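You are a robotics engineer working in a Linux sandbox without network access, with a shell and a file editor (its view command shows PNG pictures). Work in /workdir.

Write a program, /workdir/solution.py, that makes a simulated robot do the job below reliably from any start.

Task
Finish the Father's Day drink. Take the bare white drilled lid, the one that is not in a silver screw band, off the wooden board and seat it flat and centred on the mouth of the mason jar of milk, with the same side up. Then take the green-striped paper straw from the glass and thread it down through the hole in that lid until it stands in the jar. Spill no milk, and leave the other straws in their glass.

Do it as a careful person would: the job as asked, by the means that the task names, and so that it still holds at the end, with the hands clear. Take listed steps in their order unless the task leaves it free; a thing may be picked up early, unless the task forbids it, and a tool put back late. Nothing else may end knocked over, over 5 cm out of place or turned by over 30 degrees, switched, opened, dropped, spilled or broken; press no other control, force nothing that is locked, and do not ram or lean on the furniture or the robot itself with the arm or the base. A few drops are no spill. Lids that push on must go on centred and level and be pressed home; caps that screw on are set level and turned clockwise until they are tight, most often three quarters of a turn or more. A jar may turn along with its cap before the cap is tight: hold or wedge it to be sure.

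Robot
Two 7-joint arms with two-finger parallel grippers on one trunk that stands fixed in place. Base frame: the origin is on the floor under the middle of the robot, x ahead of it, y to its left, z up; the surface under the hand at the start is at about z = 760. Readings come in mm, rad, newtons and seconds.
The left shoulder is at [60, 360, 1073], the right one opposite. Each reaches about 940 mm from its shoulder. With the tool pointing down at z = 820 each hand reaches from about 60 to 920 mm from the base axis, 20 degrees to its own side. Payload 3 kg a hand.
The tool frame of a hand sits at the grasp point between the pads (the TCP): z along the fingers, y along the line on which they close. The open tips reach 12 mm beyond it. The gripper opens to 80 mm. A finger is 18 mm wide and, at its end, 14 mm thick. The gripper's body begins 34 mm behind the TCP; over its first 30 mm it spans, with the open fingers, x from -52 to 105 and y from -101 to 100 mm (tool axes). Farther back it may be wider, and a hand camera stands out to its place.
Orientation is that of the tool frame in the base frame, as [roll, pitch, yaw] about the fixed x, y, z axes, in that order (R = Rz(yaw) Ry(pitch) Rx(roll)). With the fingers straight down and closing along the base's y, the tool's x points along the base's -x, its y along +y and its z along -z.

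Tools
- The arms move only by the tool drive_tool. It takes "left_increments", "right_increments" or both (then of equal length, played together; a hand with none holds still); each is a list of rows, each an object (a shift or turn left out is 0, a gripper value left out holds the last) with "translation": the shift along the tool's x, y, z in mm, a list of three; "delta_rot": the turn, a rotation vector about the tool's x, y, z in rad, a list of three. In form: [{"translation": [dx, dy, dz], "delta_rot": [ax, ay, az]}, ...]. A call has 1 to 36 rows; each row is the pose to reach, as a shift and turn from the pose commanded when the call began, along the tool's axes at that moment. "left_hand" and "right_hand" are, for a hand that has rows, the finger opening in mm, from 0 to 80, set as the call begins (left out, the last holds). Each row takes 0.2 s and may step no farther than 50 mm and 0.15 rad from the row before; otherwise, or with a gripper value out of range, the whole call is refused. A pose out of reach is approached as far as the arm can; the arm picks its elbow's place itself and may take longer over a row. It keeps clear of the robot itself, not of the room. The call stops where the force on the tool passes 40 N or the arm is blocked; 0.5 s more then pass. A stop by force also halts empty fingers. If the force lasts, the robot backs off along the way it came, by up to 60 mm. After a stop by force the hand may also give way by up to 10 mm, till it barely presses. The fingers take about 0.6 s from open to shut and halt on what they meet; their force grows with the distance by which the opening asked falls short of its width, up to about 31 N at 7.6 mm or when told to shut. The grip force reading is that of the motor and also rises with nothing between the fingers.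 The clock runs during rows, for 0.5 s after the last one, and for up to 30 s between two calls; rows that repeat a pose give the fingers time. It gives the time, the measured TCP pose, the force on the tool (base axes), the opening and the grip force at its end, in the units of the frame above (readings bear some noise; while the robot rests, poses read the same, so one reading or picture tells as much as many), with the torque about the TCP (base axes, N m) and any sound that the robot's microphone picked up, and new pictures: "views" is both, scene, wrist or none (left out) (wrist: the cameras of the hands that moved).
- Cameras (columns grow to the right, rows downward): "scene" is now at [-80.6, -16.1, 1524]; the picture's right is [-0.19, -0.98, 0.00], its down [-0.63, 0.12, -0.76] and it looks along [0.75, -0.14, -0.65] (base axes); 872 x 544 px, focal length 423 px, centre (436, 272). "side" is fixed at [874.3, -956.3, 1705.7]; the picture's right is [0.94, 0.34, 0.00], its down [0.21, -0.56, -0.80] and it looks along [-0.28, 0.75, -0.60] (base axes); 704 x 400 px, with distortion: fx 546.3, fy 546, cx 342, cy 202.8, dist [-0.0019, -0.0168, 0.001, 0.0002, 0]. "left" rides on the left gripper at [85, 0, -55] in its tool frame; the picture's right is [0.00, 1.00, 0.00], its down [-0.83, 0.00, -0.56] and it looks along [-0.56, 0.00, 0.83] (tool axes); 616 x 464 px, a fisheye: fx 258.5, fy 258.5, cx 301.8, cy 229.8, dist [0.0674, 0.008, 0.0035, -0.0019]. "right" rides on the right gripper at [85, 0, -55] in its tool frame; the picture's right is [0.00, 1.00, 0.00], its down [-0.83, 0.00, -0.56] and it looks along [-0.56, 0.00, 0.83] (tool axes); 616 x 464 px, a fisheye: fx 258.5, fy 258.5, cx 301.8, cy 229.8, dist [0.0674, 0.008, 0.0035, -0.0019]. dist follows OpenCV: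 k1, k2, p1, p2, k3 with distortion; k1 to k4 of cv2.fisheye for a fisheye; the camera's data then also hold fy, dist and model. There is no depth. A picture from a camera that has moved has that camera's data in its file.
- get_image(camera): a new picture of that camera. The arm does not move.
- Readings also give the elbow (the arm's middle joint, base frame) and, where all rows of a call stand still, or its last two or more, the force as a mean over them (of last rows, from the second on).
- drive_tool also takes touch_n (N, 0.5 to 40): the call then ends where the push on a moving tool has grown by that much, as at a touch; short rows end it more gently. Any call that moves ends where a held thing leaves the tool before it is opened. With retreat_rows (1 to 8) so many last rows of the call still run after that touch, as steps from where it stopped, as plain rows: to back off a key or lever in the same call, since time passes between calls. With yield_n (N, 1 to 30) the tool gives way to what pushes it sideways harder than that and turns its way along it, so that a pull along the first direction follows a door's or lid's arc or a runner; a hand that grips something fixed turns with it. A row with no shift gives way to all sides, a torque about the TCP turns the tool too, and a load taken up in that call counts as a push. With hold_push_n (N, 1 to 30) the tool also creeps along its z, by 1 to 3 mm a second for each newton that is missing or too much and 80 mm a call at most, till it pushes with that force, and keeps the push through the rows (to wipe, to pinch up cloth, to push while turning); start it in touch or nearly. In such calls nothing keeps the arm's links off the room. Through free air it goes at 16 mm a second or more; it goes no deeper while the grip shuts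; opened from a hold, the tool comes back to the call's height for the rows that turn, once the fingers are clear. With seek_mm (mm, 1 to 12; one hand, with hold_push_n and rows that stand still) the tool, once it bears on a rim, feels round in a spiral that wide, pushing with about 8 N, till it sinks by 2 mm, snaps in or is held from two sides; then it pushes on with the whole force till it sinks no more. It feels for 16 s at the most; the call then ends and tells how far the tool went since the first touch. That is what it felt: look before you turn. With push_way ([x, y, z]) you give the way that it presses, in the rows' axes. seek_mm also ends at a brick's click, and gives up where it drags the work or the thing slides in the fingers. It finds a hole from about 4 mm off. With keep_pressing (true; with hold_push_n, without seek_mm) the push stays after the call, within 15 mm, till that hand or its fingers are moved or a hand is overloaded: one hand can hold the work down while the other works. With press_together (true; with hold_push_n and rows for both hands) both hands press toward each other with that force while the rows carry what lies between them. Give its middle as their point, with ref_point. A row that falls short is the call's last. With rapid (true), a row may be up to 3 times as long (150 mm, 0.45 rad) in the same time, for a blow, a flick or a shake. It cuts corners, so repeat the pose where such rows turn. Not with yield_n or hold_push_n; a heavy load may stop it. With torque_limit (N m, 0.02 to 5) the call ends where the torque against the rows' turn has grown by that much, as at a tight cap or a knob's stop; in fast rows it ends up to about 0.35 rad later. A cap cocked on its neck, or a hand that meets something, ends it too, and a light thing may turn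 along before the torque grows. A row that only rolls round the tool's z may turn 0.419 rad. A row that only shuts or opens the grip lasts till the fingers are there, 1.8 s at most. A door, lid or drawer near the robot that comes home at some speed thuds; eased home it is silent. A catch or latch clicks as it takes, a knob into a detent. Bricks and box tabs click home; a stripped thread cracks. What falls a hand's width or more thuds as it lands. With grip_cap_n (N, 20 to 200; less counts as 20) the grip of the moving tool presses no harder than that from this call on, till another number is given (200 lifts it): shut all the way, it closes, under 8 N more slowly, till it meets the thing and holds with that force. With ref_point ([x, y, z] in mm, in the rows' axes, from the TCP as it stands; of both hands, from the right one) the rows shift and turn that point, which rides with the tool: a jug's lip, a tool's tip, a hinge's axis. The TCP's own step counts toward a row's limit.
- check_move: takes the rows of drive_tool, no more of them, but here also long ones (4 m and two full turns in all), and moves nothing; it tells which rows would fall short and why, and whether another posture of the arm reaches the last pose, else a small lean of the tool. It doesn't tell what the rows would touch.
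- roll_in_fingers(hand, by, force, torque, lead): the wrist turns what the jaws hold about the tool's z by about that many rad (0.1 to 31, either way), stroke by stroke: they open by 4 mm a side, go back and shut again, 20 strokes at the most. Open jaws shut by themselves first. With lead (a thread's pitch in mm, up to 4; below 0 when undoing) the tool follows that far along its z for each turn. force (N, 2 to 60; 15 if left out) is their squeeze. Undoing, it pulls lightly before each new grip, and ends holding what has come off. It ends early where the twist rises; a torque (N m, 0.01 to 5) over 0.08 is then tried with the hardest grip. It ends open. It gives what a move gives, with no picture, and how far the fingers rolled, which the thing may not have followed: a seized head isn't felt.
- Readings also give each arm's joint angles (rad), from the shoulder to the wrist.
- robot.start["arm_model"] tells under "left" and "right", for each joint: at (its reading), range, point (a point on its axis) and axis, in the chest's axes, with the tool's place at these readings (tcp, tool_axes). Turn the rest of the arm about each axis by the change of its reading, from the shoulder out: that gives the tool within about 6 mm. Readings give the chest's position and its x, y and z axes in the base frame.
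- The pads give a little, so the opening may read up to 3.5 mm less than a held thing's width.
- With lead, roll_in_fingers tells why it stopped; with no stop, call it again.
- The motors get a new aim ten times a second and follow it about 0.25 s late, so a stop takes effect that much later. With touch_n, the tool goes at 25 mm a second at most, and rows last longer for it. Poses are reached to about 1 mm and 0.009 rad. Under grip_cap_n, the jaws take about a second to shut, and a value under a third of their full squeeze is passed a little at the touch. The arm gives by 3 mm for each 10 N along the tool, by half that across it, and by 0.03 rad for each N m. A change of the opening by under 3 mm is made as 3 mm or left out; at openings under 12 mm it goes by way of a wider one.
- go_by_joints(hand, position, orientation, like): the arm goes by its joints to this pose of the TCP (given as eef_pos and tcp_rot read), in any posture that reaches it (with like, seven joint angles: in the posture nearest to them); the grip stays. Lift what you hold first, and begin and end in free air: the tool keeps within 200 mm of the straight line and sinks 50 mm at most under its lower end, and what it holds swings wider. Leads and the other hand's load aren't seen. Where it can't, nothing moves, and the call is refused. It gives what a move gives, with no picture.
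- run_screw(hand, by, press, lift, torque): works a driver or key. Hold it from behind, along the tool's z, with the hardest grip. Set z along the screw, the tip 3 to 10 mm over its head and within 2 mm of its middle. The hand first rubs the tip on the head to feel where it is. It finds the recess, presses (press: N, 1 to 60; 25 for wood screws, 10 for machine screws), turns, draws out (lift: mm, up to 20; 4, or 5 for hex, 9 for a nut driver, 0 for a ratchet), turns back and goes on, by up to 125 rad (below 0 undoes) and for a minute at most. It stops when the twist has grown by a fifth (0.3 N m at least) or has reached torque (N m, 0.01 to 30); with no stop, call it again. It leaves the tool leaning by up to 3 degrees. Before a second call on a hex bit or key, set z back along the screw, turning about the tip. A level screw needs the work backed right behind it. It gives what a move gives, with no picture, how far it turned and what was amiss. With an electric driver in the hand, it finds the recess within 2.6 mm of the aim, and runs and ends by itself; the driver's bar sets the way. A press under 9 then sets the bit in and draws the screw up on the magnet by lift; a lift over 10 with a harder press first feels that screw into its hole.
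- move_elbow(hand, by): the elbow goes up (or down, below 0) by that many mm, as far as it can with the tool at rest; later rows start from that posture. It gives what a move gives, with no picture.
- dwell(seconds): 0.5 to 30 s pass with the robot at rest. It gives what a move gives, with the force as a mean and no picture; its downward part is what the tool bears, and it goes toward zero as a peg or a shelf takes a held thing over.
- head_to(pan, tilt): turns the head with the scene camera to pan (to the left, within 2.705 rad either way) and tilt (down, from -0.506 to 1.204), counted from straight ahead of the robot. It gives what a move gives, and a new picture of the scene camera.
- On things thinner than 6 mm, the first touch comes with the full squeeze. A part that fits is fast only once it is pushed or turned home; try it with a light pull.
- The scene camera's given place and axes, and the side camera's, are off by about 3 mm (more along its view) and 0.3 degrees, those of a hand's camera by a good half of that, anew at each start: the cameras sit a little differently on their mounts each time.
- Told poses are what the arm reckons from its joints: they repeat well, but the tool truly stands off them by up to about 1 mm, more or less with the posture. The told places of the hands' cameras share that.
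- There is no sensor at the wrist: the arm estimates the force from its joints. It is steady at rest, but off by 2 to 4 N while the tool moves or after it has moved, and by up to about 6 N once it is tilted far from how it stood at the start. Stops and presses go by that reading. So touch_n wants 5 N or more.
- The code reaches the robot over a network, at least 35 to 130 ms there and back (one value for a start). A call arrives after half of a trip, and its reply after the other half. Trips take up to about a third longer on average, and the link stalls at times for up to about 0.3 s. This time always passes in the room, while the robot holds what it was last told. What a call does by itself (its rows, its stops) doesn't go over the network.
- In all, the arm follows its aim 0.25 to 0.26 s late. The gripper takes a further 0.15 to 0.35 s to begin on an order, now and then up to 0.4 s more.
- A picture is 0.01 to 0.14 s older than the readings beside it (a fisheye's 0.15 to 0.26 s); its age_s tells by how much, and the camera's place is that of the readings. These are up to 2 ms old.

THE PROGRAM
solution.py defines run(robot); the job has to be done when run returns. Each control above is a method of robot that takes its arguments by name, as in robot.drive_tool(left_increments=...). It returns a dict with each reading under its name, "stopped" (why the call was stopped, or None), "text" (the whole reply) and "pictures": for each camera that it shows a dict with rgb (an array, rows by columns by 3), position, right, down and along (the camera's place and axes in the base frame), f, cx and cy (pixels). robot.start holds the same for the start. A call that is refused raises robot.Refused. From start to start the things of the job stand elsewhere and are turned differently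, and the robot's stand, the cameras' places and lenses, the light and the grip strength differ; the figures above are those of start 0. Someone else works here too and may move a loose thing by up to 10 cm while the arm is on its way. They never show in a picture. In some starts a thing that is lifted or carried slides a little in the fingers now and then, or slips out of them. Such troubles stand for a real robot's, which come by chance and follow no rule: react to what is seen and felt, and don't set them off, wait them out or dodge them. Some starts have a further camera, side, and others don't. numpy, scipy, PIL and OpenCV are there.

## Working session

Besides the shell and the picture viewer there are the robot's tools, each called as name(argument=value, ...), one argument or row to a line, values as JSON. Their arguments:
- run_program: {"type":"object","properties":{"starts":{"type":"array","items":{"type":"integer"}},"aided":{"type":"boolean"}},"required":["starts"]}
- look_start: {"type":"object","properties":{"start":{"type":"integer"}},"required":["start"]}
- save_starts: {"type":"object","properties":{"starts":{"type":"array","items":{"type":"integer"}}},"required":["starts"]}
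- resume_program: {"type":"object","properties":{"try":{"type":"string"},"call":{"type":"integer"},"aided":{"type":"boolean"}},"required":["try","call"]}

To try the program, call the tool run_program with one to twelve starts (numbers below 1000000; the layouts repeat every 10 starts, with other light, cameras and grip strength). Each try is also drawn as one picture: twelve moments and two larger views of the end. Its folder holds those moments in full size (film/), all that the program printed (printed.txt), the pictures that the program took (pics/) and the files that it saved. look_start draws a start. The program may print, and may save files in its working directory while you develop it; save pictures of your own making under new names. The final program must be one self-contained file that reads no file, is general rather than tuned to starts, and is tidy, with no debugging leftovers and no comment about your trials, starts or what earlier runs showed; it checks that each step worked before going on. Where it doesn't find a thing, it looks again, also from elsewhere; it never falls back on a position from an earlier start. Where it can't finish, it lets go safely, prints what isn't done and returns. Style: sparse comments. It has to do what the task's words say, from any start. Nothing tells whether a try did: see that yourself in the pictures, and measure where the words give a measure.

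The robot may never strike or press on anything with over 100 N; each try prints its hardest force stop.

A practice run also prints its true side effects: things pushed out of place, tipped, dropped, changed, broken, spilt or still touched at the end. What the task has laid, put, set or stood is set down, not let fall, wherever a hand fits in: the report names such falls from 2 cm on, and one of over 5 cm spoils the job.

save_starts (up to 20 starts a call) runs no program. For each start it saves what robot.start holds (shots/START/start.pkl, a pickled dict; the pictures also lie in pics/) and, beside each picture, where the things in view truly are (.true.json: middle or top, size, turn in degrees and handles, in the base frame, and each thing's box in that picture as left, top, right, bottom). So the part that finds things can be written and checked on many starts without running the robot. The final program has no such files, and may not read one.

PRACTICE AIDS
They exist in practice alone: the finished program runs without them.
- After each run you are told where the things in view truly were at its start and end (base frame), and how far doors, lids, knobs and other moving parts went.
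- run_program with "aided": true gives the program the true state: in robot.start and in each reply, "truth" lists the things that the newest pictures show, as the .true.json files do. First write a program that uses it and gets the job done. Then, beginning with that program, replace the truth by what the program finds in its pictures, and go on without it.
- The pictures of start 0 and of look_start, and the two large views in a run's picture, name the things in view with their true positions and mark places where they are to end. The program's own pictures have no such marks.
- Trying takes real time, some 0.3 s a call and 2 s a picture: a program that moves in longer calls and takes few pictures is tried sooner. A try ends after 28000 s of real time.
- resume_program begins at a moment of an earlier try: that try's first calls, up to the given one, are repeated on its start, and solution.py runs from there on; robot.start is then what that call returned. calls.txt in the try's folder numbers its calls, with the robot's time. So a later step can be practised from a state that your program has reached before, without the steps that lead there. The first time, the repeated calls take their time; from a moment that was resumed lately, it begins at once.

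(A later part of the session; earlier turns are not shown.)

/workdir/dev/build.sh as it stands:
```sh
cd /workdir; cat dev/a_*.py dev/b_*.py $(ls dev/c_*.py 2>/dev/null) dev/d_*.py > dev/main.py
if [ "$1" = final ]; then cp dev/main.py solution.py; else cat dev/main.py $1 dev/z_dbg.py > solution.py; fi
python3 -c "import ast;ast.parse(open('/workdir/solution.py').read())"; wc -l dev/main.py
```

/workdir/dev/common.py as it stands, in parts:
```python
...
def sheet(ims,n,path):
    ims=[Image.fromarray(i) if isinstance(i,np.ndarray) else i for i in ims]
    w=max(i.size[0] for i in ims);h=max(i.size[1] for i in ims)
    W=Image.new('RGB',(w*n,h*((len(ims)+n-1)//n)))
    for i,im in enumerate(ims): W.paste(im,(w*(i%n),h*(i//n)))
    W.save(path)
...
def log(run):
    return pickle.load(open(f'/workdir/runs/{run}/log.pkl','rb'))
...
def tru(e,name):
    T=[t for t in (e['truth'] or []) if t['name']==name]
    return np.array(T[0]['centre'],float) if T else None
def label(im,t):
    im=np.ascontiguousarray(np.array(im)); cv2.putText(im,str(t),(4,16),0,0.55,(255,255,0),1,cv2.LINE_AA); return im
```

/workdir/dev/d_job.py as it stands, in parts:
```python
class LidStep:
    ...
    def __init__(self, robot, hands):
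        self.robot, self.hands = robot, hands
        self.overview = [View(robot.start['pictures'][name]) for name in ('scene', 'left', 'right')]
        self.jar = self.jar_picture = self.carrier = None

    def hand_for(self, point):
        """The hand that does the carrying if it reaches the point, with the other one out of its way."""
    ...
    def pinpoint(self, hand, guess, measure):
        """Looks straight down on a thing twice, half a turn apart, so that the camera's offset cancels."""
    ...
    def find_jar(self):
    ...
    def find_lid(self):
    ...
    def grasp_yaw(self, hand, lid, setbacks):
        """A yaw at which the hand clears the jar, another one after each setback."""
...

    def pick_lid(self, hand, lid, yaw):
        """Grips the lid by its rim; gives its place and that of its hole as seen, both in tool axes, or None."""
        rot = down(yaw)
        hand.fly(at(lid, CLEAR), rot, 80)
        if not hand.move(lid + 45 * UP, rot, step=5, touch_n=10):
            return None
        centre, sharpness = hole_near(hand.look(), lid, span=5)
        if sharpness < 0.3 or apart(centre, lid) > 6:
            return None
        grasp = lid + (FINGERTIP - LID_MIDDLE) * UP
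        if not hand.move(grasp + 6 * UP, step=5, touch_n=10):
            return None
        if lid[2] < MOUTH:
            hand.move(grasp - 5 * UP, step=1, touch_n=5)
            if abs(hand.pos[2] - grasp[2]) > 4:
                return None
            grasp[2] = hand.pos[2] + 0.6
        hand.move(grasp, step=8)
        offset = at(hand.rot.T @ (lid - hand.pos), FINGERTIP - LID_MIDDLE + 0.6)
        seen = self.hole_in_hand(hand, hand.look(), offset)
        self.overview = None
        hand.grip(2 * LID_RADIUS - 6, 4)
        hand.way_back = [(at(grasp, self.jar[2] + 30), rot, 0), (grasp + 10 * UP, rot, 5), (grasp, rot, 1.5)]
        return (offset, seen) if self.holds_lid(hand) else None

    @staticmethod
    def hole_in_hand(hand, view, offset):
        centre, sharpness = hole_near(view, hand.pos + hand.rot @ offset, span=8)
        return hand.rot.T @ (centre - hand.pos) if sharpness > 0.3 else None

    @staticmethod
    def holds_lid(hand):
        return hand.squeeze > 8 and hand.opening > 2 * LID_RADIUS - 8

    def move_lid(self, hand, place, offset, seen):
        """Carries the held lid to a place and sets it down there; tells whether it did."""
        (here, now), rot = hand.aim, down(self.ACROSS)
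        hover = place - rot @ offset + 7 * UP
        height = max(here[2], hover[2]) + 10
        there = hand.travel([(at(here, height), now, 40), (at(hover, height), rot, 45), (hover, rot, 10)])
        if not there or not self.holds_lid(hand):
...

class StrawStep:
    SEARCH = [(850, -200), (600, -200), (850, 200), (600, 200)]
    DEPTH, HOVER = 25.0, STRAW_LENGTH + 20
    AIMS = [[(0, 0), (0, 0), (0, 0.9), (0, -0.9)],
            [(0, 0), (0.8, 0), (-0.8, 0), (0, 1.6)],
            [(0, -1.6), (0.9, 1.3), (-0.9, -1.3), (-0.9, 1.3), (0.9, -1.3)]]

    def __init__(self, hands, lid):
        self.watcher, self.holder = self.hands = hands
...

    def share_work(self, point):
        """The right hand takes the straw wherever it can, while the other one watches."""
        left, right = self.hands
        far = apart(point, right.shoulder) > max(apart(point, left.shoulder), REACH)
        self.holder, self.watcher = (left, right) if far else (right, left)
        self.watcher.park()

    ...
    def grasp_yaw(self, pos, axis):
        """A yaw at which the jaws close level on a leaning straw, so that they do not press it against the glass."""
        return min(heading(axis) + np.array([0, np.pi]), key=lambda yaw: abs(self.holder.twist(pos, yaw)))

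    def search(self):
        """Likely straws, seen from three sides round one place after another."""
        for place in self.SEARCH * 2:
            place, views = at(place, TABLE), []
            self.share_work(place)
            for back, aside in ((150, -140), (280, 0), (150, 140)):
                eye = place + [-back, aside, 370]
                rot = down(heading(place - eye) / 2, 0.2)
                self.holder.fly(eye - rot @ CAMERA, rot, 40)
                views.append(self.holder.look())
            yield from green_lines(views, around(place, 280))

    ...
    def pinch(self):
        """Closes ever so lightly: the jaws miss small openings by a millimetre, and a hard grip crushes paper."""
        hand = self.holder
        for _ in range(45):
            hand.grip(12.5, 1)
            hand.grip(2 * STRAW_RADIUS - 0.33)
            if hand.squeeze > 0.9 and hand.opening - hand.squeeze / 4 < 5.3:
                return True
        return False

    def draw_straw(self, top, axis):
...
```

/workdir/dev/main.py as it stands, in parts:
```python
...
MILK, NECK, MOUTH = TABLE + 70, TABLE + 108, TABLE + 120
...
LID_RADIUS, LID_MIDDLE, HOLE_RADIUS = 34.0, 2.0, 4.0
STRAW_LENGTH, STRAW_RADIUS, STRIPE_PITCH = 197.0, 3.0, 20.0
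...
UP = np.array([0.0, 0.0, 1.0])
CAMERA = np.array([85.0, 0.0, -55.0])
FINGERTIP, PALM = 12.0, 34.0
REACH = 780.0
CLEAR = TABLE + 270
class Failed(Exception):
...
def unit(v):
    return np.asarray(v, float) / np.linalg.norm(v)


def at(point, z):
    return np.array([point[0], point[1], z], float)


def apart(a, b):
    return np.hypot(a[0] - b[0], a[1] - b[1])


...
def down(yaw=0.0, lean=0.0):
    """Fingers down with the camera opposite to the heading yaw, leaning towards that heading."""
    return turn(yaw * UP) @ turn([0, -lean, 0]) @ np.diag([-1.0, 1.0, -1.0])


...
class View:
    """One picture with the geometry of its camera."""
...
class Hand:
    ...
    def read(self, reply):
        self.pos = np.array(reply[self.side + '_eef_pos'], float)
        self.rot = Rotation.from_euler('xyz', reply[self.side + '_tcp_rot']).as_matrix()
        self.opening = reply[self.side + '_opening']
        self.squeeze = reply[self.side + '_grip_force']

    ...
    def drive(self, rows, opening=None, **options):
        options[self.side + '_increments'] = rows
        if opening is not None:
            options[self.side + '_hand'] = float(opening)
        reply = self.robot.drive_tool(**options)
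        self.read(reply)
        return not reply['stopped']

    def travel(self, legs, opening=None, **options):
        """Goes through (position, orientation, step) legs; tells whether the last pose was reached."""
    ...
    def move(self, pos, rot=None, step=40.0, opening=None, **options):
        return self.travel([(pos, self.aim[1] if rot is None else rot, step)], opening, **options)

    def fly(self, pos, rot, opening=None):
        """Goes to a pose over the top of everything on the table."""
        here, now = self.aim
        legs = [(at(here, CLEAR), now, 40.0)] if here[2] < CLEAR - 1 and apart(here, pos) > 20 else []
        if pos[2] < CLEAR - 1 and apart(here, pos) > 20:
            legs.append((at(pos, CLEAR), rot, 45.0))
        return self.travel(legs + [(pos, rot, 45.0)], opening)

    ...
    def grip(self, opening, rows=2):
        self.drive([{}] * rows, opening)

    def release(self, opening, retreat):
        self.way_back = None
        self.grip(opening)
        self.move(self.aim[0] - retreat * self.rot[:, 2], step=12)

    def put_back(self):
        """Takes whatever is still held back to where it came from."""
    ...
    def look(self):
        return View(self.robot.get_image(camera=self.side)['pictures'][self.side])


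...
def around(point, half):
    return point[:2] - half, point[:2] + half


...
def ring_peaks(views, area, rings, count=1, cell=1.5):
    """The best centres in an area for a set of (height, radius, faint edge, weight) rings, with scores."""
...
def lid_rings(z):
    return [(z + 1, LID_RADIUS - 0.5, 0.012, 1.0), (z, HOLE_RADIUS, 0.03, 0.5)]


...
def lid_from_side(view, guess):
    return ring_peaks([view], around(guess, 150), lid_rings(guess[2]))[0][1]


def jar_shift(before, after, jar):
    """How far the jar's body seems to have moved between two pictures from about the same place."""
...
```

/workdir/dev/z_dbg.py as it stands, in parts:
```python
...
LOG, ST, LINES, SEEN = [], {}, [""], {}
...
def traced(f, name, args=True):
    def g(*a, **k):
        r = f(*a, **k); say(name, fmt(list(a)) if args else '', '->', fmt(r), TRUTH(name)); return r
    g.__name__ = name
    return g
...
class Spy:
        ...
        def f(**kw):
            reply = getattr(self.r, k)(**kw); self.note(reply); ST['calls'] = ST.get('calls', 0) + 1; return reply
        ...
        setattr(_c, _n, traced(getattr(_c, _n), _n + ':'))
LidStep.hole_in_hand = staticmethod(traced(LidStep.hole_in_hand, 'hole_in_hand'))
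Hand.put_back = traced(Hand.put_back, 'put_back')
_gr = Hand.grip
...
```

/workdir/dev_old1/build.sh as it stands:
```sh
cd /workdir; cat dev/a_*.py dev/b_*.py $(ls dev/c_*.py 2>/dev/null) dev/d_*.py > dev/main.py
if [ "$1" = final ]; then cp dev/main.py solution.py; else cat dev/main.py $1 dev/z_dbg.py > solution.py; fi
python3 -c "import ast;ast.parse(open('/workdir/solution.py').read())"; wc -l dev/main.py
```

resume_program(
  try="039_start49",
  call=76,
  aided=true,
)

```text
start 49: the program ran to its end; ended at 165 s after 18 calls; force stops 0; side effects: straw broken; picture: runs/043_start49/film.png
truly, at the start (base frame, mm): drilled jar lid middle [650.0, 170.0, 795.0], turned -90.0 degrees; mason jar middle [680.0, -78.0, 821.0], turned 109.0 degrees; paper straw middle [952.0, -226.0, 858.0], turned -156.0 degrees; bottle cap middle [610.0, -430.0, 977.0], turned -105.0 degrees; original almond milk bottle middle [610.0, -430.0, 871.0], turned -105.0 degrees; pine backing board middle [691.0, 240.0, 776.0], turned -90.0 degrees; screw band middle [753.0, 83.0, 801.0], turned -15.0 degrees; pilot-holed jar lid middle [753.0, 83.0, 796.0], turned -15.0 degrees; drill chuck middle [853.0, 94.0, 796.0], turned to -0.0 degrees (shut 0.0, open 360.0); clippers handle middle [763.0, -200.0, 765.0], turned to 20.0 degrees (shut 0.0, open 20.0); centre punch middle [766.0, -348.0, 765.0], turned -15.0 degrees; wire clippers middle [799.0, -212.0, 765.0], turned 70.0 degrees
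truly, at the end (base frame, mm): drilled jar lid middle [680.0, -79.0, 882.0], turned -78.0 degrees; mason jar middle [680.0, -78.0, 821.0], turned 109.0 degrees; paper straw middle [953.0, -227.0, 858.0], turned -163.0 degrees; paper straw middle [954.0, -193.0, 858.0], turned 110.0 degrees; paper straw middle [979.0, -231.0, 857.0], turned -67.0 degrees; paper straw middle [992.0, -205.0, 857.0], turned 25.0 degrees; straw glass middle [970.0, -210.0, 813.0], turned -90.0 degrees; wire clippers middle [799.0, -212.0, 765.0], turned 70.0 degrees; clippers handle middle [763.0, -200.0, 765.0], turned to 20.0 degrees (shut 0.0, open 20.0); centre punch middle [766.0, -348.0, 765.0], turned -15.0 degrees; screw band middle [753.0, 83.0, 801.0], turned -15.0 degrees; pilot-holed jar lid middle [753.0, 83.0, 796.0], turned -15.0 degrees; drill speed switch middle [915.0, 30.0, 794.0], slid to 0.0 (shut 0.0, open 9.0); drill chuck middle [853.0, 94.0, 796.0], turned to -0.0 degrees (shut 0.0, open 360.0); kitchen scale middle [850.0, -515.0, 769.0], turned -90.0 degrees; pine backing board middle [691.0, 240.0, 776.0], turned -90.0 degrees
truly, parts that move: drill chuck turns from 0 (shut) to 360 (open) degrees: -0 at the start, -0 to -0 on the way, -0 at the end; clippers handle turns from 0 (shut) to 20 (open) degrees: 20 at the start, 20 to 20 on the way, 20 at the end; drill speed switch slides from 0 (shut) to 9 (open) mm: 0 at the start, 0 to 0 on the way, 0 at the end
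25.9
12.5>12.0/0.1(1.0s) 5.7>5.0/0.1(1.7s) [953.0, -227.0, 858.0] -160.0 25 [6.0, 6.0, 197.0]
12.5>12.0/0.1(1.1s) 5.7>6.1/0.0(1.2s) [953.0, -226.0, 858.0] -163.0 26 [6.0, 6.0, 197.0]
12.5>12.2/0.1(1.2s) 5.7>6.1/0.1(1.4s) [953.0, -226.0, 858.0] -163.0 26 [6.0, 6.0, 197.0]
12.5>12.2/0.0(1.2s) 5.7>6.5/0.0(1.4s) [953.0, -226.0, 858.0] -163.0 26 [6.0, 6.0, 197.0]
12.5>12.4/0.0(1.1s) 5.7>4.8/0.1(1.4s) [953.0, -227.0, 858.0] -163.0 26 [6.0, 6.0, 197.0]
12.5>12.8/0.0(1.2s) 5.7>5.5/0.0(1.4s) [953.0, -227.0, 858.0] -163.0 26 [6.0, 6.0, 197.0]
taken
t=165 pics=6 real=26
```

```bash
cd /workdir && cat > dev/x6.py <<'EOF'

def run(robot):
    H = Hand(robot, 'right')
    def g(a, rows=1):
        t = ST['t']; H.drive([{}] * rows, a); return '%.2f>%.1f/%.1f(%.1fs)' % (a, H.opening, H.squeeze, ST['t'] - t)
    def see():
        H.look(); T = SEEN['paper straw']; print(T['centre'], T['yaw'], T['tilt'])
    for a in (6.4, 6.1, 6.0, 5.9, 5.8):
        for k in range(6):
            print(g(12.5), g(a, 2), end=' | ')
        see()
EOF
bash dev/build.sh dev/x6.py
```

```text
824 dev/main.py
```

resume_program(
  try="039_start49",
  call=76,
  aided=true,
)

```text
start 49: the program ran to its end; ended at 221 s after 65 calls; force stops 0; side effects: straw is still touched; picture: runs/044_start49/film.png
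truly, at the start (base frame, mm): drilled jar lid middle [650.0, 170.0, 795.0], turned -90.0 degrees; mason jar middle [680.0, -78.0, 821.0], turned 109.0 degrees; paper straw middle [952.0, -226.0, 858.0], turned -156.0 degrees; bottle cap middle [610.0, -430.0, 977.0], turned -105.0 degrees; original almond milk bottle middle [610.0, -430.0, 871.0], turned -105.0 degrees; pine backing board middle [691.0, 240.0, 776.0], turned -90.0 degrees; screw band middle [753.0, 83.0, 801.0], turned -15.0 degrees; pilot-holed jar lid middle [753.0, 83.0, 796.0], turned -15.0 degrees; drill chuck middle [853.0, 94.0, 796.0], turned to -0.0 degrees (shut 0.0, open 360.0); clippers handle middle [763.0, -200.0, 765.0], turned to 20.0 degrees (shut 0.0, open 20.0); centre punch middle [766.0, -348.0, 765.0], turned -15.0 degrees; wire clippers middle [799.0, -212.0, 765.0], turned 70.0 degrees
truly, at the end (base frame, mm): drilled jar lid middle [680.0, -79.0, 882.0], turned -78.0 degrees; mason jar middle [680.0, -78.0, 821.0], turned 109.0 degrees; paper straw middle [954.0, -227.0, 859.0], turned -139.0 degrees; paper straw middle [981.0, -231.0, 857.0], turned -65.0 degrees; paper straw middle [959.0, -190.0, 857.0], turned 114.0 degrees; paper straw middle [992.0, -209.0, 857.0], turned 25.0 degrees; straw glass middle [970.0, -210.0, 813.0], turned -90.0 degrees; wire clippers middle [799.0, -212.0, 765.0], turned 70.0 degrees; clippers handle middle [763.0, -200.0, 765.0], turned to 20.0 degrees (shut 0.0, open 20.0); centre punch middle [766.0, -348.0, 765.0], turned -15.0 degrees; screw band middle [753.0, 83.0, 801.0], turned -15.0 degrees; pilot-holed jar lid middle [753.0, 83.0, 796.0], turned -15.0 degrees; drill speed switch middle [915.0, 30.0, 794.0], slid to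 0.0 (shut 0.0, open 9.0); drill chuck middle [853.0, 94.0, 796.0], turned to -0.0 degrees (shut 0.0, open 360.0); kitchen scale middle [850.0, -515.0, 769.0], turned -90.0 degrees; pine backing board middle [691.0, 240.0, 776.0], turned -90.0 degrees
truly, parts that move: drill chuck turns from 0 (shut) to 360 (open) degrees: -0 at the start, -0 to -0 on the way, -0 at the end; clippers handle turns from 0 (shut) to 20 (open) degrees: 20 at the start, 20 to 20 on the way, 20 at the end; drill speed switch slides from 0 (shut) to 9 (open) mm: 0 at the start, 0 to 0 on the way, 0 at the end
12.50>12.0/0.1(1.0s) 6.40>6.0/0.2(1.2s) | 12.50>12.2/0.0(1.2s) 6.40>6.1/0.1(1.1s) | 12.50>12.2/0.1(1.0s) 6.40>6.3/0.1(1.2s) | 12.50>12.3/0.1(1.1s) 6.40>6.6/0.0(1.4s) | 12.50>12.6/0.0(1.2s) 6.40>7.2/0.1(1.3s) | 12.50>12.2/0.1(1.2s) 6.40>6.5/0.1(1.2s) | [953.0, -226.0, 858.0] -140.0 26
12.50>12.4/0.0(1.3s) 6.10>6.8/0.0(1.3s) | 12.50>12.8/0.0(1.2s) 6.10>5.5/0.7(1.2s) | 12.50>12.6/0.1(1.0s) 6.10>5.5/1.2(1.1s) | 12.50>12.4/0.0(1.2s) 6.10>7.0/0.0(1.4s) | 12.50>13.0/0.1(1.1s) 6.10>6.0/0.2(1.4s) | 12.50>12.0/0.1(1.2s) 6.10>6.0/0.0(1.3s) | [953.0, -226.0, 858.0] -138.0 26
12.50>12.0/0.1(1.1s) 6.00>6.1/0.2(1.4s) | 12.50>12.2/0.1(1.0s) 6.00>6.1/0.2(1.3s) | 12.50>12.2/0.0(1.0s) 6.00>6.3/0.0(1.4s) | 12.50>12.3/0.0(1.0s) 6.00>6.8/0.1(1.3s) | 12.50>12.8/0.1(1.2s) 6.00>5.5/0.8(1.2s) | 12.50>12.4/0.1(1.1s) 6.00>5.5/1.7(1.4s) | [954.0, -228.0, 859.0] -139.0 25
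12.50>12.4/0.2(1.3s) 5.90>6.9/0.1(1.2s) | 12.50>12.9/0.0(1.1s) 5.90>5.8/0.7(1.2s) | 12.50>12.9/0.1(1.2s) 5.90>5.8/0.3(1.3s) | 12.50>12.8/0.1(1.2s) 5.90>5.8/0.7(1.2s) | 12.50>12.8/0.0(0.9s) 5.90>5.7/0.5(1.4s) | 12.50>12.8/0.1(1.0s) 5.90>5.5/0.4(1.2s) | [953.0, -227.0, 858.0] -139.0 25
12.50>12.4/0.1(1.2s) 5.80>5.5/1.0(1.2s) | 12.50>12.4/0.0(1.0s) 5.80>5.4/2.0(1.4s) | 12.50>12.4/0.0(1.1s) 5.80>5.4/1.8(1.4s) | 12.50>12.4/0.0(1.2s) 5.80>5.4/2.4(1.3s) | 12.50>12.4/0.0(1.2s) 5.80>5.4/2.8(1.2s) | 12.50>12.4/0.1(0.9s) 5.80>5.4/2.3(1.4s) | [954.0, -227.0, 859.0] -139.0 25
t=221 pics=5 real=128
```

```bash
cd /workdir && cat > dev/x6.py <<'EOF'

def run(robot):
    H = Hand(robot, 'right')
    def g(a, rows=1):
        H.drive([{}] * rows, a); return '%.1f' % (H.opening)
    for a in (26, 26, 26, 22, 22, 30, 12.5):
        print(a, g(a, 4), g(12.5), g(6.0), g(80), end=' | ')
    for k in range(3):
        H.move(H.pos + [0, -30, 0], step=5, opening=26); print('mv', H.opening, g(12.5), g(6.0), g(80), end=' | ')
EOF
bash dev/build.sh dev/x6.py
```

```text
824 dev/main.py
```

run_program(
  starts=[40,41,42],
  aided=true,
)

```text
start 40: the program ran to its end; ended at 60 s after 40 calls; force stops 0; side effects: none; picture: runs/045_start40/film.png
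truly, at the start (base frame, mm): drilled jar lid middle [550.0, 170.0, 795.0], turned -90.0 degrees; mason jar middle [461.0, -98.0, 821.0], turned -115.0 degrees; paper straw middle [852.0, -226.0, 858.0], turned -156.0 degrees; bottle cap middle [510.0, -430.0, 977.0], turned -105.0 degrees; pine backing board middle [591.0, 240.0, 776.0], turned -90.0 degrees; original almond milk bottle middle [510.0, -430.0, 871.0], turned -105.0 degrees; screw band middle [653.0, 83.0, 801.0], turned -15.0 degrees; pilot-holed jar lid middle [653.0, 83.0, 796.0], turned -15.0 degrees; drill chuck middle [753.0, 94.0, 796.0], turned to -0.0 degrees (shut 0.0, open 360.0); clippers handle middle [663.0, -200.0, 765.0], turned to 20.0 degrees (shut 0.0, open 20.0)
truly, at the end (base frame, mm): drilled jar lid middle [550.0, 170.0, 795.0], turned -90.0 degrees; mason jar middle [461.0, -98.0, 821.0], turned -115.0 degrees; paper straw middle [852.0, -226.0, 858.0], turned -156.0 degrees; bottle cap middle [510.0, -430.0, 977.0], turned -105.0 degrees; original almond milk bottle middle [510.0, -430.0, 871.0], turned -105.0 degrees; pine backing board middle [591.0, 240.0, 776.0], turned -90.0 degrees; screw band middle [653.0, 83.0, 801.0], turned -15.0 degrees; pilot-holed jar lid middle [653.0, 83.0, 796.0], turned -15.0 degrees; drill chuck middle [753.0, 94.0, 796.0], turned to -0.0 degrees (shut 0.0, open 360.0); centre punch middle [666.0, -348.0, 765.0], turned -15.0 degrees
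truly, parts that move: drill chuck turns from 0 (shut) to 360 (open) degrees: -0 at the start, -0 to -0 on the way, -0 at the end; clippers handle turns from 0 (shut) to 20 (open) degrees: 20 at the start, 20 to 20 on the way, 20 at the end
26 26.4 12.4 6.9 79.6 | 26 26.0 12.0 6.0 80.0 | 26 26.0 13.0 5.9 79.9 | 22 21.6 12.7 5.1 80.0 | 22 21.6 12.7 5.2 80.0 | 30 29.6 12.7 5.2 80.0 | 12.5 13.0 13.0 5.9 80.0 | mv 25.6 12.7 5.1 80.0 | mv 26.3 12.3 6.6 80.0 | mv 26.3 12.3 6.6 80.0 | t=60 pics=0 real=69

start 41: the program ran to its end; ended at 58 s after 40 calls; force stops 0; side effects: none; picture: runs/045_start41/film.png
truly, at the start (base frame, mm): drilled jar lid middle [650.0, 220.0, 795.0], turned -90.0 degrees; mason jar middle [604.0, -231.0, 821.0], turned -24.0 degrees; paper straw middle [952.0, -176.0, 858.0], turned -156.0 degrees; bottle cap middle [610.0, -380.0, 977.0], turned -105.0 degrees; original almond milk bottle middle [610.0, -380.0, 871.0], turned -105.0 degrees; screw band middle [753.0, 133.0, 801.0], turned -15.0 degrees; pine backing board middle [691.0, 290.0, 776.0], turned -90.0 degrees; pilot-holed jar lid middle [753.0, 133.0, 796.0], turned -15.0 degrees; centre punch middle [766.0, -298.0, 765.0], turned -15.0 degrees; clippers handle middle [763.0, -150.0, 765.0], turned to 20.0 degrees (shut 0.0, open 20.0)
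truly, at the end (base frame, mm): drilled jar lid middle [650.0, 220.0, 795.0], turned -90.0 degrees; mason jar middle [604.0, -231.0, 821.0], turned -24.0 degrees; paper straw middle [952.0, -176.0, 858.0], turned -156.0 degrees; bottle cap middle [610.0, -380.0, 977.0], turned -105.0 degrees; original almond milk bottle middle [610.0, -380.0, 871.0], turned -105.0 degrees; screw band middle [753.0, 133.0, 801.0], turned -15.0 degrees; pine backing board middle [691.0, 290.0, 776.0], turned -90.0 degrees; pilot-holed jar lid middle [753.0, 133.0, 796.0], turned -15.0 degrees; kitchen scale tare button middle [764.0, -520.0, 779.0], slid to -0.0 (shut 0.0, open 2.0); centre punch middle [766.0, -298.0, 765.0], turned -15.0 degrees
truly, parts that move: clippers handle turns from 0 (shut) to 20 (open) degrees: 20 at the start, 20 to 20 on the way, 20 at the end; kitchen scale tare button slides from 0 (shut) to 2 (open) mm: -0 at the start, -0 to -0 on the way, -0 at the end
26 26.6 12.5 6.8 80.2 | 26 25.5 12.5 5.3 79.4 | 26 25.8 12.5 5.3 80.2 | 22 21.7 12.5 5.3 79.8 | 22 21.7 12.5 4.9 79.8 | 30 30.0 12.9 6.1 80.2 | 12.5 12.5 12.5 5.3 80.2 | mv 25.8 12.9 5.3 79.4 | mv 25.5 12.5 4.9 80.2 | mv 26.2 12.2 6.5 80.2 | t=58 pics=0 real=67

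start 42: the program ran to its end; ended at 60 s after 40 calls; force stops 0; side effects: none; picture: runs/045_start42/film.png
truly, at the start (base frame, mm): drilled jar lid middle [550.0, 220.0, 795.0], turned -90.0 degrees; mason jar middle [466.0, -124.0, 821.0], turned 103.0 degrees; paper straw middle [852.0, -176.0, 858.0], turned -156.0 degrees; bottle cap middle [510.0, -380.0, 977.0], turned -105.0 degrees; screw band middle [653.0, 133.0, 801.0], turned -15.0 degrees; pine backing board middle [591.0, 290.0, 776.0], turned -90.0 degrees; pilot-holed jar lid middle [653.0, 133.0, 796.0], turned -15.0 degrees; original almond milk bottle middle [510.0, -380.0, 871.0], turned -105.0 degrees; drill chuck middle [753.0, 144.0, 796.0], turned to -0.0 degrees (shut 0.0, open 360.0); centre punch middle [666.0, -298.0, 765.0], turned -15.0 degrees; paper straw middle [853.0, -143.0, 859.0], turned 110.0 degrees; drill trigger middle [842.0, 156.0, 795.0], slid to -0.0 (shut 0.0, open 7.0); drill direction switch middle [849.0, 131.0, 798.0], slid to 4.0 (shut -4.0, open 4.0); drill speed switch middle [815.0, 81.0, 794.0], slid to 0.0 (shut 0.0, open 9.0); clippers handle middle [663.0, -150.0, 765.0], turned to 20.0 degrees (shut 0.0, open 20.0); wire clippers middle [699.0, -161.0, 765.0], turned 70.0 degrees
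truly, at the end (base frame, mm): drilled jar lid middle [550.0, 220.0, 795.0], turned -90.0 degrees; mason jar middle [466.0, -124.0, 821.0], turned 103.0 degrees; paper straw middle [852.0, -176.0, 858.0], turned -156.0 degrees; bottle cap middle [510.0, -380.0, 977.0], turned -105.0 degrees; original almond milk bottle middle [510.0, -380.0, 871.0], turned -105.0 degrees; screw band middle [653.0, 133.0, 801.0], turned -15.0 degrees; pine backing board middle [591.0, 290.0, 776.0], turned -90.0 degrees; pilot-holed jar lid middle [653.0, 133.0, 796.0], turned -15.0 degrees; drill chuck middle [753.0, 144.0, 796.0], turned to -0.0 degrees (shut 0.0, open 360.0); centre punch middle [666.0, -298.0, 765.0], turned -15.0 degrees; drill trigger middle [842.0, 156.0, 795.0], slid to -0.0 (shut 0.0, open 7.0); drill direction switch middle [849.0, 131.0, 798.0], slid to 4.0 (shut -4.0, open 4.0); drill speed switch middle [815.0, 81.0, 794.0], slid to 0.0 (shut 0.0, open 9.0); kitchen scale tare button middle [664.0, -520.0, 779.0], slid to -0.0 (shut 0.0, open 2.0); cordless drill middle [868.0, 155.0, 794.0], turned 153.0 degrees; kitchen scale middle [750.0, -465.0, 769.0], turned -90.0 degrees
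truly, parts that move: drill chuck turns from 0 (shut) to 360 (open) degrees: -0 at the start, -0 to -0 on the way, -0 at the end; drill trigger slides from 0 (shut) to 7 (open) mm: -0 at the start, -0 to -0 on the way, -0 at the end; drill direction switch slides from -4 (shut) to 4 (open) mm: 4 at the start, 4 to 4 on the way, 4 at the end; drill speed switch slides from 0 (shut) to 9 (open) mm: 0 at the start, 0 to 0 on the way, 0 at the end; clippers handle turns from 0 (shut) to 20 (open) degrees: 20 at the start, 20 to 20 on the way, 20 at the end; kitchen scale tare button slides from 0 (shut) to 2 (open) mm: -0 at the start, -0 to -0 on the way, -0 at the end
26 26.0 12.0 6.0 80.0 | 26 26.0 12.0 6.0 79.8 | 26 26.1 12.1 6.2 80.0 | 22 22.5 12.5 7.0 80.0 | 22 22.4 12.3 6.8 79.7 | 30 29.8 12.7 5.6 80.0 | 12.5 12.9 12.9 5.9 80.0 | mv 26.1 12.1 6.2 79.7 | mv 25.9 12.9 5.9 80.0 | mv 25.7 12.7 5.3 80.0 | t=60 pics=0 real=70
```

```bash
cd /workdir/dev && grep -h "hole_in_hand\|move_lid\|pick_lid" ../runs/039_start4*/trace.txt | cut -c1-200 | head -60; cat > e19.py <<'EOF'
from common import *
L=log('039_start41')
ims=[label(e['pic']['rgb'],'%d %s'%(i,e['tag'])) for i,e in enumerate(L) if e['tag'] in('pick_lid','move_lid')][:12]
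sheet([Image.fromarray(i).resize((462,348)) for i in ims],4,'/workdir/pics/a.png')
EOF
python3 e19.py
```

```text
  44.7 hole_in_hand (left,v9,[ 0.1 -0.2 10.6]) -> [-0.2 -0.6 10.6] 
  47.3 pick_lid: (,left,[550.6 169.9 795. ],-1.57) -> ([ 0.1 -0.2 10.6],[-0.2 -0.6 10.6])  Tlid=[551.0, 170.0, 795.0]/0
  50.5 hole_in_hand (left,v10,[ 0.1 -0.2 10.6]) -> [ 0.9  0.1 10.6] 
  55.5 move_lid: (,left,[462.  -97.9 882. ],[ 0.1 -0.2 10.6],[-0.2 -0.6 10.6]) -> True  Tlid=[462.0, -99.0, 882.0]/0
  76.4 hole_in_hand (left,v14,[-0.1 -0.4 10.6]) -> [-0.1 -0.9 10.6] 
  79.0 pick_lid: (,left,[463.2 -98.8 882. ],-1.57) -> ([-0.1 -0.4 10.6],[-0.1 -0.9 10.6])  Tlid=[463.0, -99.0, 882.0]/1
  80.6 hole_in_hand (left,v15,[-0.1 -0.4 10.6]) -> [-0.6 -0.1 10.6] 
  85.8 move_lid: (,left,[462.  -97.9 882. ],[-0.1 -0.4 10.6],[-0.1 -0.9 10.6]) -> True  Tlid=[462.0, -98.0, 882.0]/0
  45.8 hole_in_hand (left,v9,[-0.3 -0.1 10.6]) -> [-2.3 -0.2 10.6] 
  48.1 pick_lid: (,left,[649.  220.5 795. ],-1.57) -> ([-0.3 -0.1 10.6],[-2.3 -0.2 10.6])  Tlid=[649.0, 220.0, 795.0]/0
  49.8 hole_in_hand (left,v10,[-0.3 -0.1 10.6]) -> [-2.7 -1.1 10.6] 
  54.5 move_lid: (,left,[604.9 177.  795. ],[-0.3 -0.1 10.6],[-2.3 -0.2 10.6]) -> True  Tlid=[606.0, 177.0, 795.0]/0
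  93.0 hole_in_hand (right,v17,[ 0.2  0.2 10.6]) -> [-1.8 -0.  10.6] 
  95.3 pick_lid: (,right,[604.  175.2 795. ],0.00) -> ([ 0.2  0.2 10.6],[-1.8 -0.  10.6])  Tlid=[606.0, 175.0, 795.0]/0
  99.4 hole_in_hand (right,v18,[ 0.2  0.2 10.6]) -> [-1.  -1.7 10.6] 
 104.3 move_lid: (,right,[ 602.2 -231.7  882. ],[ 0.2  0.2 10.6],[-1.8 -0.  10.6]) -> True  Tlid=[603.0, -233.0, 882.0]/0
 125.5 hole_in_hand (right,v22,[ 0.1 -0.  10.6]) -> [ 8.3  0.1 10.6] 
 128.2 pick_lid: (,right,[ 600.9 -234.1  882. ],-1.57) -> ([ 0.1 -0.  10.6],[ 8.3  0.1 10.6])  Tlid=[602.0, -233.0, 882.0]/0
 129.7 hole_in_hand (right,v23,[ 0.1 -0.  10.6]) -> [-0.8 -1.7 10.6] 
 134.8 move_lid: (,right,[ 602.2 -231.7  882. ],[ 0.1 -0.  10.6],[ 8.3  0.1 10.6]) -> True  Tlid=[603.0, -222.0, 882.0]/0
 157.2 hole_in_hand (right,v28,[-0.1  0.  10.6]) -> [ 6.8 -0.5 10.6] 
 159.5 pick_lid: (,right,[ 601.  -222.6  882. ],-1.57) -> ([-0.1  0.  10.6],[ 6.8 -0.5 10.6])  Tlid=[601.0, -221.0, 882.0]/0
 161.1 hole_in_hand (right,v29,[-0.1  0.  10.6]) -> [-0.6 -1.5 10.6] 
 166.2 move_lid: (,right,[ 602.2 -231.7  882. ],[-0.1  0.  10.6],[ 6.8 -0.5 10.6]) -> True  Tlid=[603.0, -223.0, 882.0]/0
 188.6 hole_in_hand (right,v34,[ 0.2 -0.1 10.6]) -> [ 7.1 -0.3 10.6] 
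 190.9 pick_lid: (,right,[ 601.6 -223.5  882. ],-1.57) -> ([ 0.2 -0.1 10.6],[ 7.1 -0.3 10.6])  Tlid=[603.0, -223.0, 882.0]/0
 192.4 hole_in_hand (right,v35,[ 0.2 -0.1 10.6]) -> [ 0.2 -1.8 10.6] 
 197.4 move_lid: (,right,[ 602.2 -231.7  882. ],[ 0.2 -0.1 10.6],[ 7.1 -0.3 10.6]) -> True  Tlid=[603.0, -224.0, 882.0]/0
 218.4 hole_in_hand (right,v39,[ 0.5  0.3 10.6]) -> [ 6.5  0.6 10.6] 
 220.7 pick_lid: (,right,[ 600.8 -224.7  882. ],-1.57) -> ([ 0.5  0.3 10.6],[ 6.5  0.6 10.6])  Tlid=[602.0, -224.0, 882.0]/1
 222.3 hole_in_hand (right,v40,[ 0.5  0.3 10.6]) -> [-1.2 -1.9 10.6] 
 227.2 move_lid: (,right,[ 602.2 -231.7  882. ],[ 0.5  0.3 10.6],[ 6.5  0.6 10.6]) -> True  Tlid=[603.0, -223.0, 882.0]/0
 249.5 hole_in_hand (right,v45,[ 0.4  0.1 10.6]) -> [ 6.3  0.2 10.6] 
 251.9 pick_lid: (,right,[ 601.3 -224.1  882. ],-1.57) -> ([ 0.4  0.1 10.6],[ 6.3  0.2 10.6])  Tlid=[603.0, -223.0, 882.0]/0
 253.5 hole_in_hand (right,v46,[ 0.4  0.1 10.6]) -> [-0.9 -1.6 10.6] 
 258.4 move_lid: (,right,[ 602.2 -231.7  882. ],[ 0.4  0.1 10.6],[ 6.3  0.2 10.6]) -> True  Tlid=[603.0, -223.0, 882.0]/0
 279.6 hole_in_hand (right,v50,[-0.   0.1 10.6]) -> [ 6.9 -0.2 10.6] 
 282.3 pick_lid: (,right,[ 601.3 -224.5  882. ],-1.57) -> ([-0.   0.1 10.6],[ 6.9 -0.2 10.6])  Tlid=[602.0, -223.0, 882.0]/0
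 283.8 hole_in_hand (right,v51,[-0.   0.1 10.6]) -> [-0.4 -1.6 10.6] 
 288.7 move_lid: (,right,[ 602.2 -231.7  882. ],[-0.   0.1 10.6],[ 6.9 -0.2 10.6]) -> True  Tlid=[603.0, -222.0, 882.0]/0
 310.9 hole_in_hand (right,v56,[ 0.1  0.5 10.6]) -> [ 7.2  0.6 10.6] 
 313.4 pick_lid: (,right,[ 601.4 -223.3  882. ],-1.57) -> ([ 0.1  0.5 10.6],[ 7.2  0.6 10.6])  Tlid=[602.0, -222.0, 882.0]/0
 315.0 hole_in_hand (right,v57,[ 0.1  0.5 10.6]) -> [-0.5 -1.9 10.6] 
 320.4 move_lid: (,right,[ 602.2 -231.7  882. ],[ 0.1  0.5 10.6],[ 7.2  0.6 10.6]) -> True  Tlid=[603.0, -222.0, 882.0]/0
 342.4 hole_in_hand (right,v62,[ 0.2  0.3 10.6]) -> [ 6.8  0.3 10.6] 
 344.9 pick_lid: (,right,[ 601.1 -223.3  882. ],-1.57) -> ([ 0.2  0.3 10.6],[ 6.8  0.3 10.6])  Tlid=[602.0, -222.0, 882.0]/0
 346.5 hole_in_hand (right,v63,[ 0.2  0.3 10.6]) -> [-0.2 -1.7 10.6] 
 351.7 move_lid: (,right,[ 602.2 -231.7  882. ],[ 0.2  0.3 10.6],[ 6.8  0.3 10.6]) -> True  Tlid=[603.0, -224.0, 882.0]/0
  45.4 hole_in_hand (left,v9,[ 0.1  0.7 10.6]) -> [-3.4  1.2 10.6] 
  47.4 pick_lid: (,left,[550.2 219.1 795. ],-1.57) -> ([ 0.1  0.7 10.6],[-3.4  1.2 10.6])  Tlid=[550.0, 220.0, 795.0]/0
  50.8 hole_in_hand (left,v10,[ 0.1  0.7 10.6]) -> [-2.9  0.6 10.6] 
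  55.5 move_lid: (,left,[ 466.6 -124.7  882. ],[ 0.1  0.7 10.6],[-3.4  1.2 10.6]) -> True  Tlid=[467.0, -125.0, 882.0]/0
  44.1 hole_in_hand (left,v9,[-0.2  0.3 10.6]) -> [-0.2  0.5 10.6] 
  46.0 pick_lid: (,left,[549.9 221.  795. ],-1.57) -> ([-0.2  0.3 10.6],[-0.2  0.5 10.6])  Tlid=[550.0, 219.0, 795.0]/0
  49.2 hole_in_hand (left,v10,[-0.2  0.3 10.6]) -> [-0.8  1.5 10.6] 
  54.4 move_lid: (,left,[456.3 -57.9 882. ],[-0.2  0.3 10.6],[-0.2  0.5 10.6]) -> True  Tlid=[457.0, -59.0, 882.0]/0
  43.9 hole_in_hand (left,v9,[ 0.3 -0.2 10.6]) -> [ 1.  -1.4 10.6] 
  46.1 pick_lid: (,left,[649.  169.4 795. ],-1.57) -> ([ 0.3 -0.2 10.6],[ 1.  -1.4 10.6])  Tlid=[649.0, 169.0, 795.0]/0
  47.5 move_lid: (,left,[679.5 -78.6 882. ],[ 0.3 -0.2 10.6],[ 1.  -1.4 10.6]) -> False  Tlid=[649.0, 170.0, 795.0]/0
  86.0 hole_in_hand (left,v16,[-0.1  0.3 10.6]) -> [ 0.9 -1.  10.6] 
```

View /workdir/pics/a.png

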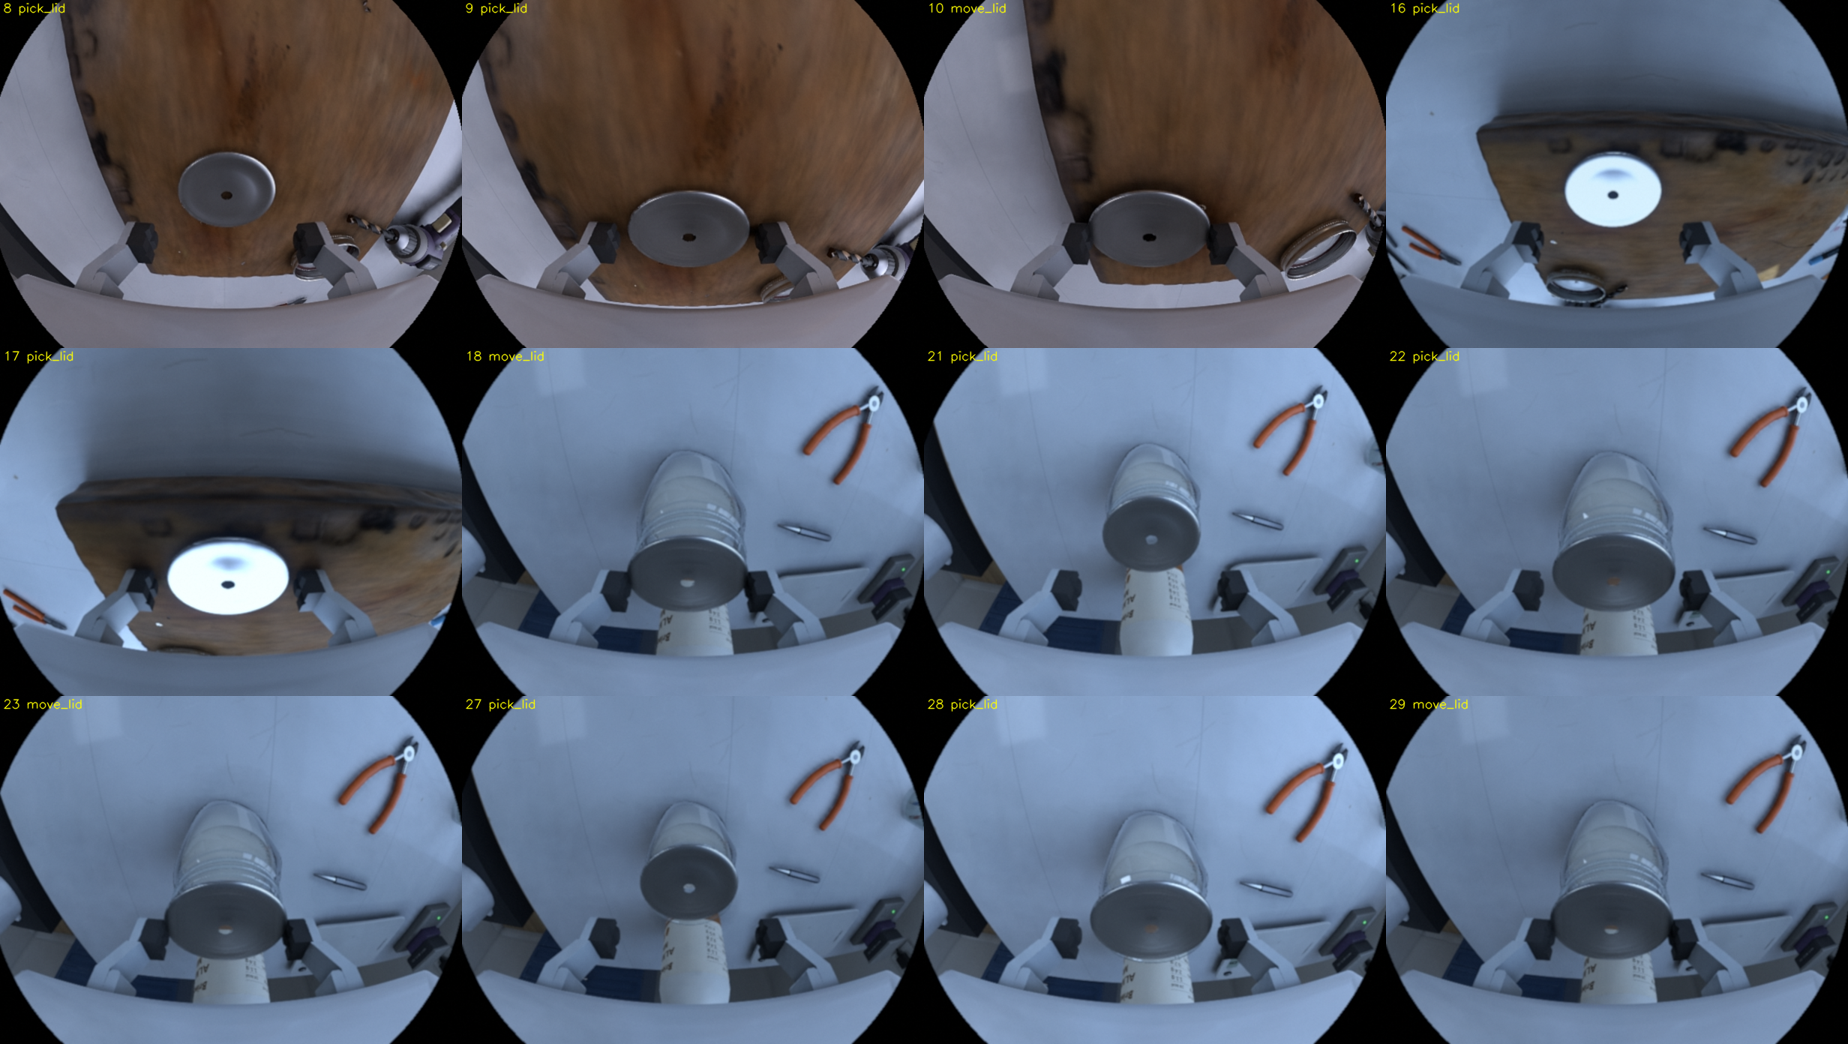

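```bash
cd /workdir/dev && cat > e19.py <<'EOF'
from common import *
from main import *
import glob,os
np.set_printoptions(precision=1,suppress=True)
for r in sorted(glob.glob('/workdir/runs/03[569]_*')):
    r=os.path.basename(r); L=log(r); out=[]
    for i,e in enumerate(L):
        if e['tag'] not in ('pick_lid',): continue
        lid=tru(e,'drilled jar lid')
        if lid is None: continue
        v=View(e['pic'])
        if v.eye[2]-lid[2]<85: continue
        s,c=ring_peaks([v],around(lid,30),lid_rings(lid[2]),cell=1.0)[0]
        s2,c2=ring_peaks([v],around(lid,70),lid_rings(lid[2]),cell=1.0)[0]
        out.append('%.2f%s'%(s2,(c2-lid)[:2]))
    print(r,*out[:6])
EOF
python3 e19.py
```

```text
035_start21 1.23[-1.  2.] 1.35[-2. -2.]
035_start24 1.25[-1. -6.]
035_start28 1.26[-1.  0.]
035_start29 1.35[1. 2.]
036_start30 1.26[ 0. -2.]
036_start31 1.31[-1.  1.] 1.37[-1.  0.]
036_start32 1.32[0. 1.]
036_start33 1.23[-1. -2.]
036_start36 1.32[1. 0.]
036_start37 1.34[-2. -1.]
039_start40 1.35[0. 0.] 1.34[1. 1.]
039_start41 1.31[-1.  0.] 1.46[-2. -2.] 1.20[-2.  0.] 1.25[-2.  0.] 1.22[-2. -1.] 1.19[-2. -1.]
039_start42 1.33[ 1. -3.]
039_start48 1.36[1. 1.]
039_start49 1.38[-2.  2.] 1.36[-2.  1.]
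```

```bash
cd /workdir/dev && python3 - <<'EOF'
s=open('d_job.py').read()
a=s.index('    def pick_lid('); b=s.index('class StrawStep')
s=s[:a]+'''    def pick_lid(self, hand, lid, yaw):
        """Grips the lid by its rim; gives its middle in tool axes, or None."""
        grasp, rot = lid + (FINGERTIP - LID_MIDDLE) * UP, down(yaw)
        hand.fly(at(lid, CLEAR), rot, 80)
        if not hand.move(lid + 45 * UP, rot, step=5, touch_n=10) or apart(lid_from_side(hand.look(), lid), lid) > 9:
            return None
        if not hand.move(grasp + 6 * UP, step=5, touch_n=10):
            return None
        if lid[2] < MOUTH:
            hand.move(grasp - 5 * UP, step=1, touch_n=5)
            if abs(hand.pos[2] - grasp[2]) > 4:
                return None
            grasp[2] = hand.pos[2] + 0.6
        hand.move(grasp, step=8)
        offset = np.array([(lid - hand.pos) @ rot[:, 0], 0, FINGERTIP - LID_MIDDLE + 0.6])
        hand.grip(2 * LID_RADIUS - 6, 4)
        hand.way_back = [(at(grasp, self.jar[2] + 30), rot, 0), (grasp + 10 * UP, rot, 5), (grasp, rot, 1.5)]
        return offset if self.holds_lid(hand) else None

    @staticmethod
    def holds_lid(hand):
        return hand.squeeze > 8 and hand.opening > 2 * LID_RADIUS - 8

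    def move_lid(self, hand, place, offset):
        """Carries the held lid to a place and sets it down there; tells whether it did."""
        (here, now), rot = hand.aim, down(self.ACROSS)
        goal = place - rot @ offset + self.trim * rot[:, 1]
        height = max(here[2], goal[2] + 7) + 10
        there = hand.travel([(at(here, height), now, 40), (at(goal, height), rot, 45), (goal + 7 * UP, rot, 10)])
        if not there or not self.holds_lid(hand):
            return False
        if place is self.jar and jar_shift(self.jar_picture, hand.look(), place) > 3:
            hand.put_back()
            self.find_jar()
            return False
        goal -= at(hand.pos - hand.aim[0], 0)
        if hand.travel([(goal + 5 * UP, rot, 4), (goal - 40 * UP, rot, 1.5)], touch_n=5):
            return False
        hand.release(80, 18)
        return True

    def run(self):
        """Gives the middle of the seated lid."""
        self.find_jar()
        lid, setbacks = None, 0
        for attempt in range(10):
            lid = self.find_lid() if lid is None else lid
            hand, place = self.hand_for(lid), self.jar
            if hand is not self.carrier:
                way = at(self.carrier.shoulder - lid, 0)
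                place = lid + unit(way) * (np.linalg.norm(way) - REACH + 15)
            offset = self.pick_lid(hand, lid, self.grasp_yaw(hand, lid, setbacks))
            lid = self.overview = None
            if offset is None or not self.move_lid(hand, place, offset):
                if self.holds_lid(hand):
                    hand.put_back()
                hand.release(80, 30)
                setbacks += offset is None
            elif place is self.jar:
                lid = self.pinpoint(hand, self.jar, lid_from_above)
                miss = np.inf if lid is None else apart(lid, self.jar)
                if miss < 1.4 + 0.2 * attempt:
                    return lid
                if miss < 5:
                    self.trim += 0.7 * (self.jar - lid) @ down(self.ACROSS)[:, 1]
        raise Failed('the lid would not sit centred on the jar')


'''+s[b:]
s=s.replace("        self.jar = self.jar_picture = self.carrier = None\n","        self.jar = self.jar_picture = self.carrier = None\n        self.trim = 0.0\n")
s=s.replace('''    def share_work(self, point):
        """The right hand takes the straw wherever it can, while the other one watches."""
        left, right = self.hands
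        far = apart(point, right.shoulder) > max(apart(point, left.shoulder), REACH)
''','''    def share_work(self, point):
        """The right hand takes the straw, unless it lies well to the left, and the other one watches."""
        left, right = self.hands
        far = apart(point, right.shoulder) > max(apart(point, left.shoulder), REACH) or point[1] > 120
''')
s=s.replace("self.holder.fly(eye - rot @ CAMERA, rot, 40)","self.holder.fly(eye - rot @ CAMERA, rot, 80)")
s=s.replace('''        """Closes ever so lightly: the jaws miss small openings by a millimetre, and a hard grip crushes paper."""
        hand = self.holder
        for _ in range(45):
            hand.grip(12.5, 1)
            hand.grip(2 * STRAW_RADIUS - 0.33)
            if hand.squeeze > 0.9 and hand.opening - hand.squeeze / 4 < 5.3:
                return True
        return False
''','''        """Asks for just the straw's width, as less would crush it, till the jaws' scatter gives a light, sure hold."""
        hand = self.holder
        for stroke in range(60):
            hand.grip(12.5, 1)
            hand.grip(2 * STRAW_RADIUS)
            if hand.squeeze > 0.9 and hand.opening - hand.squeeze / 4 < 5.3 + stroke / 150:
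                return True
            if hand.squeeze < 0.5 and hand.opening < 5.2:
                break
        return False
''')
open('d_job.py','w').write(s)
s=open('z_dbg.py').read()
s=s.replace("LidStep.hole_in_hand = staticmethod(traced(LidStep.hole_in_hand, 'hole_in_hand'))\n","")
open('z_dbg.py','w').write(s)
EOF
cd .. && bash dev/build.sh
```

```text
817 dev/main.py
```

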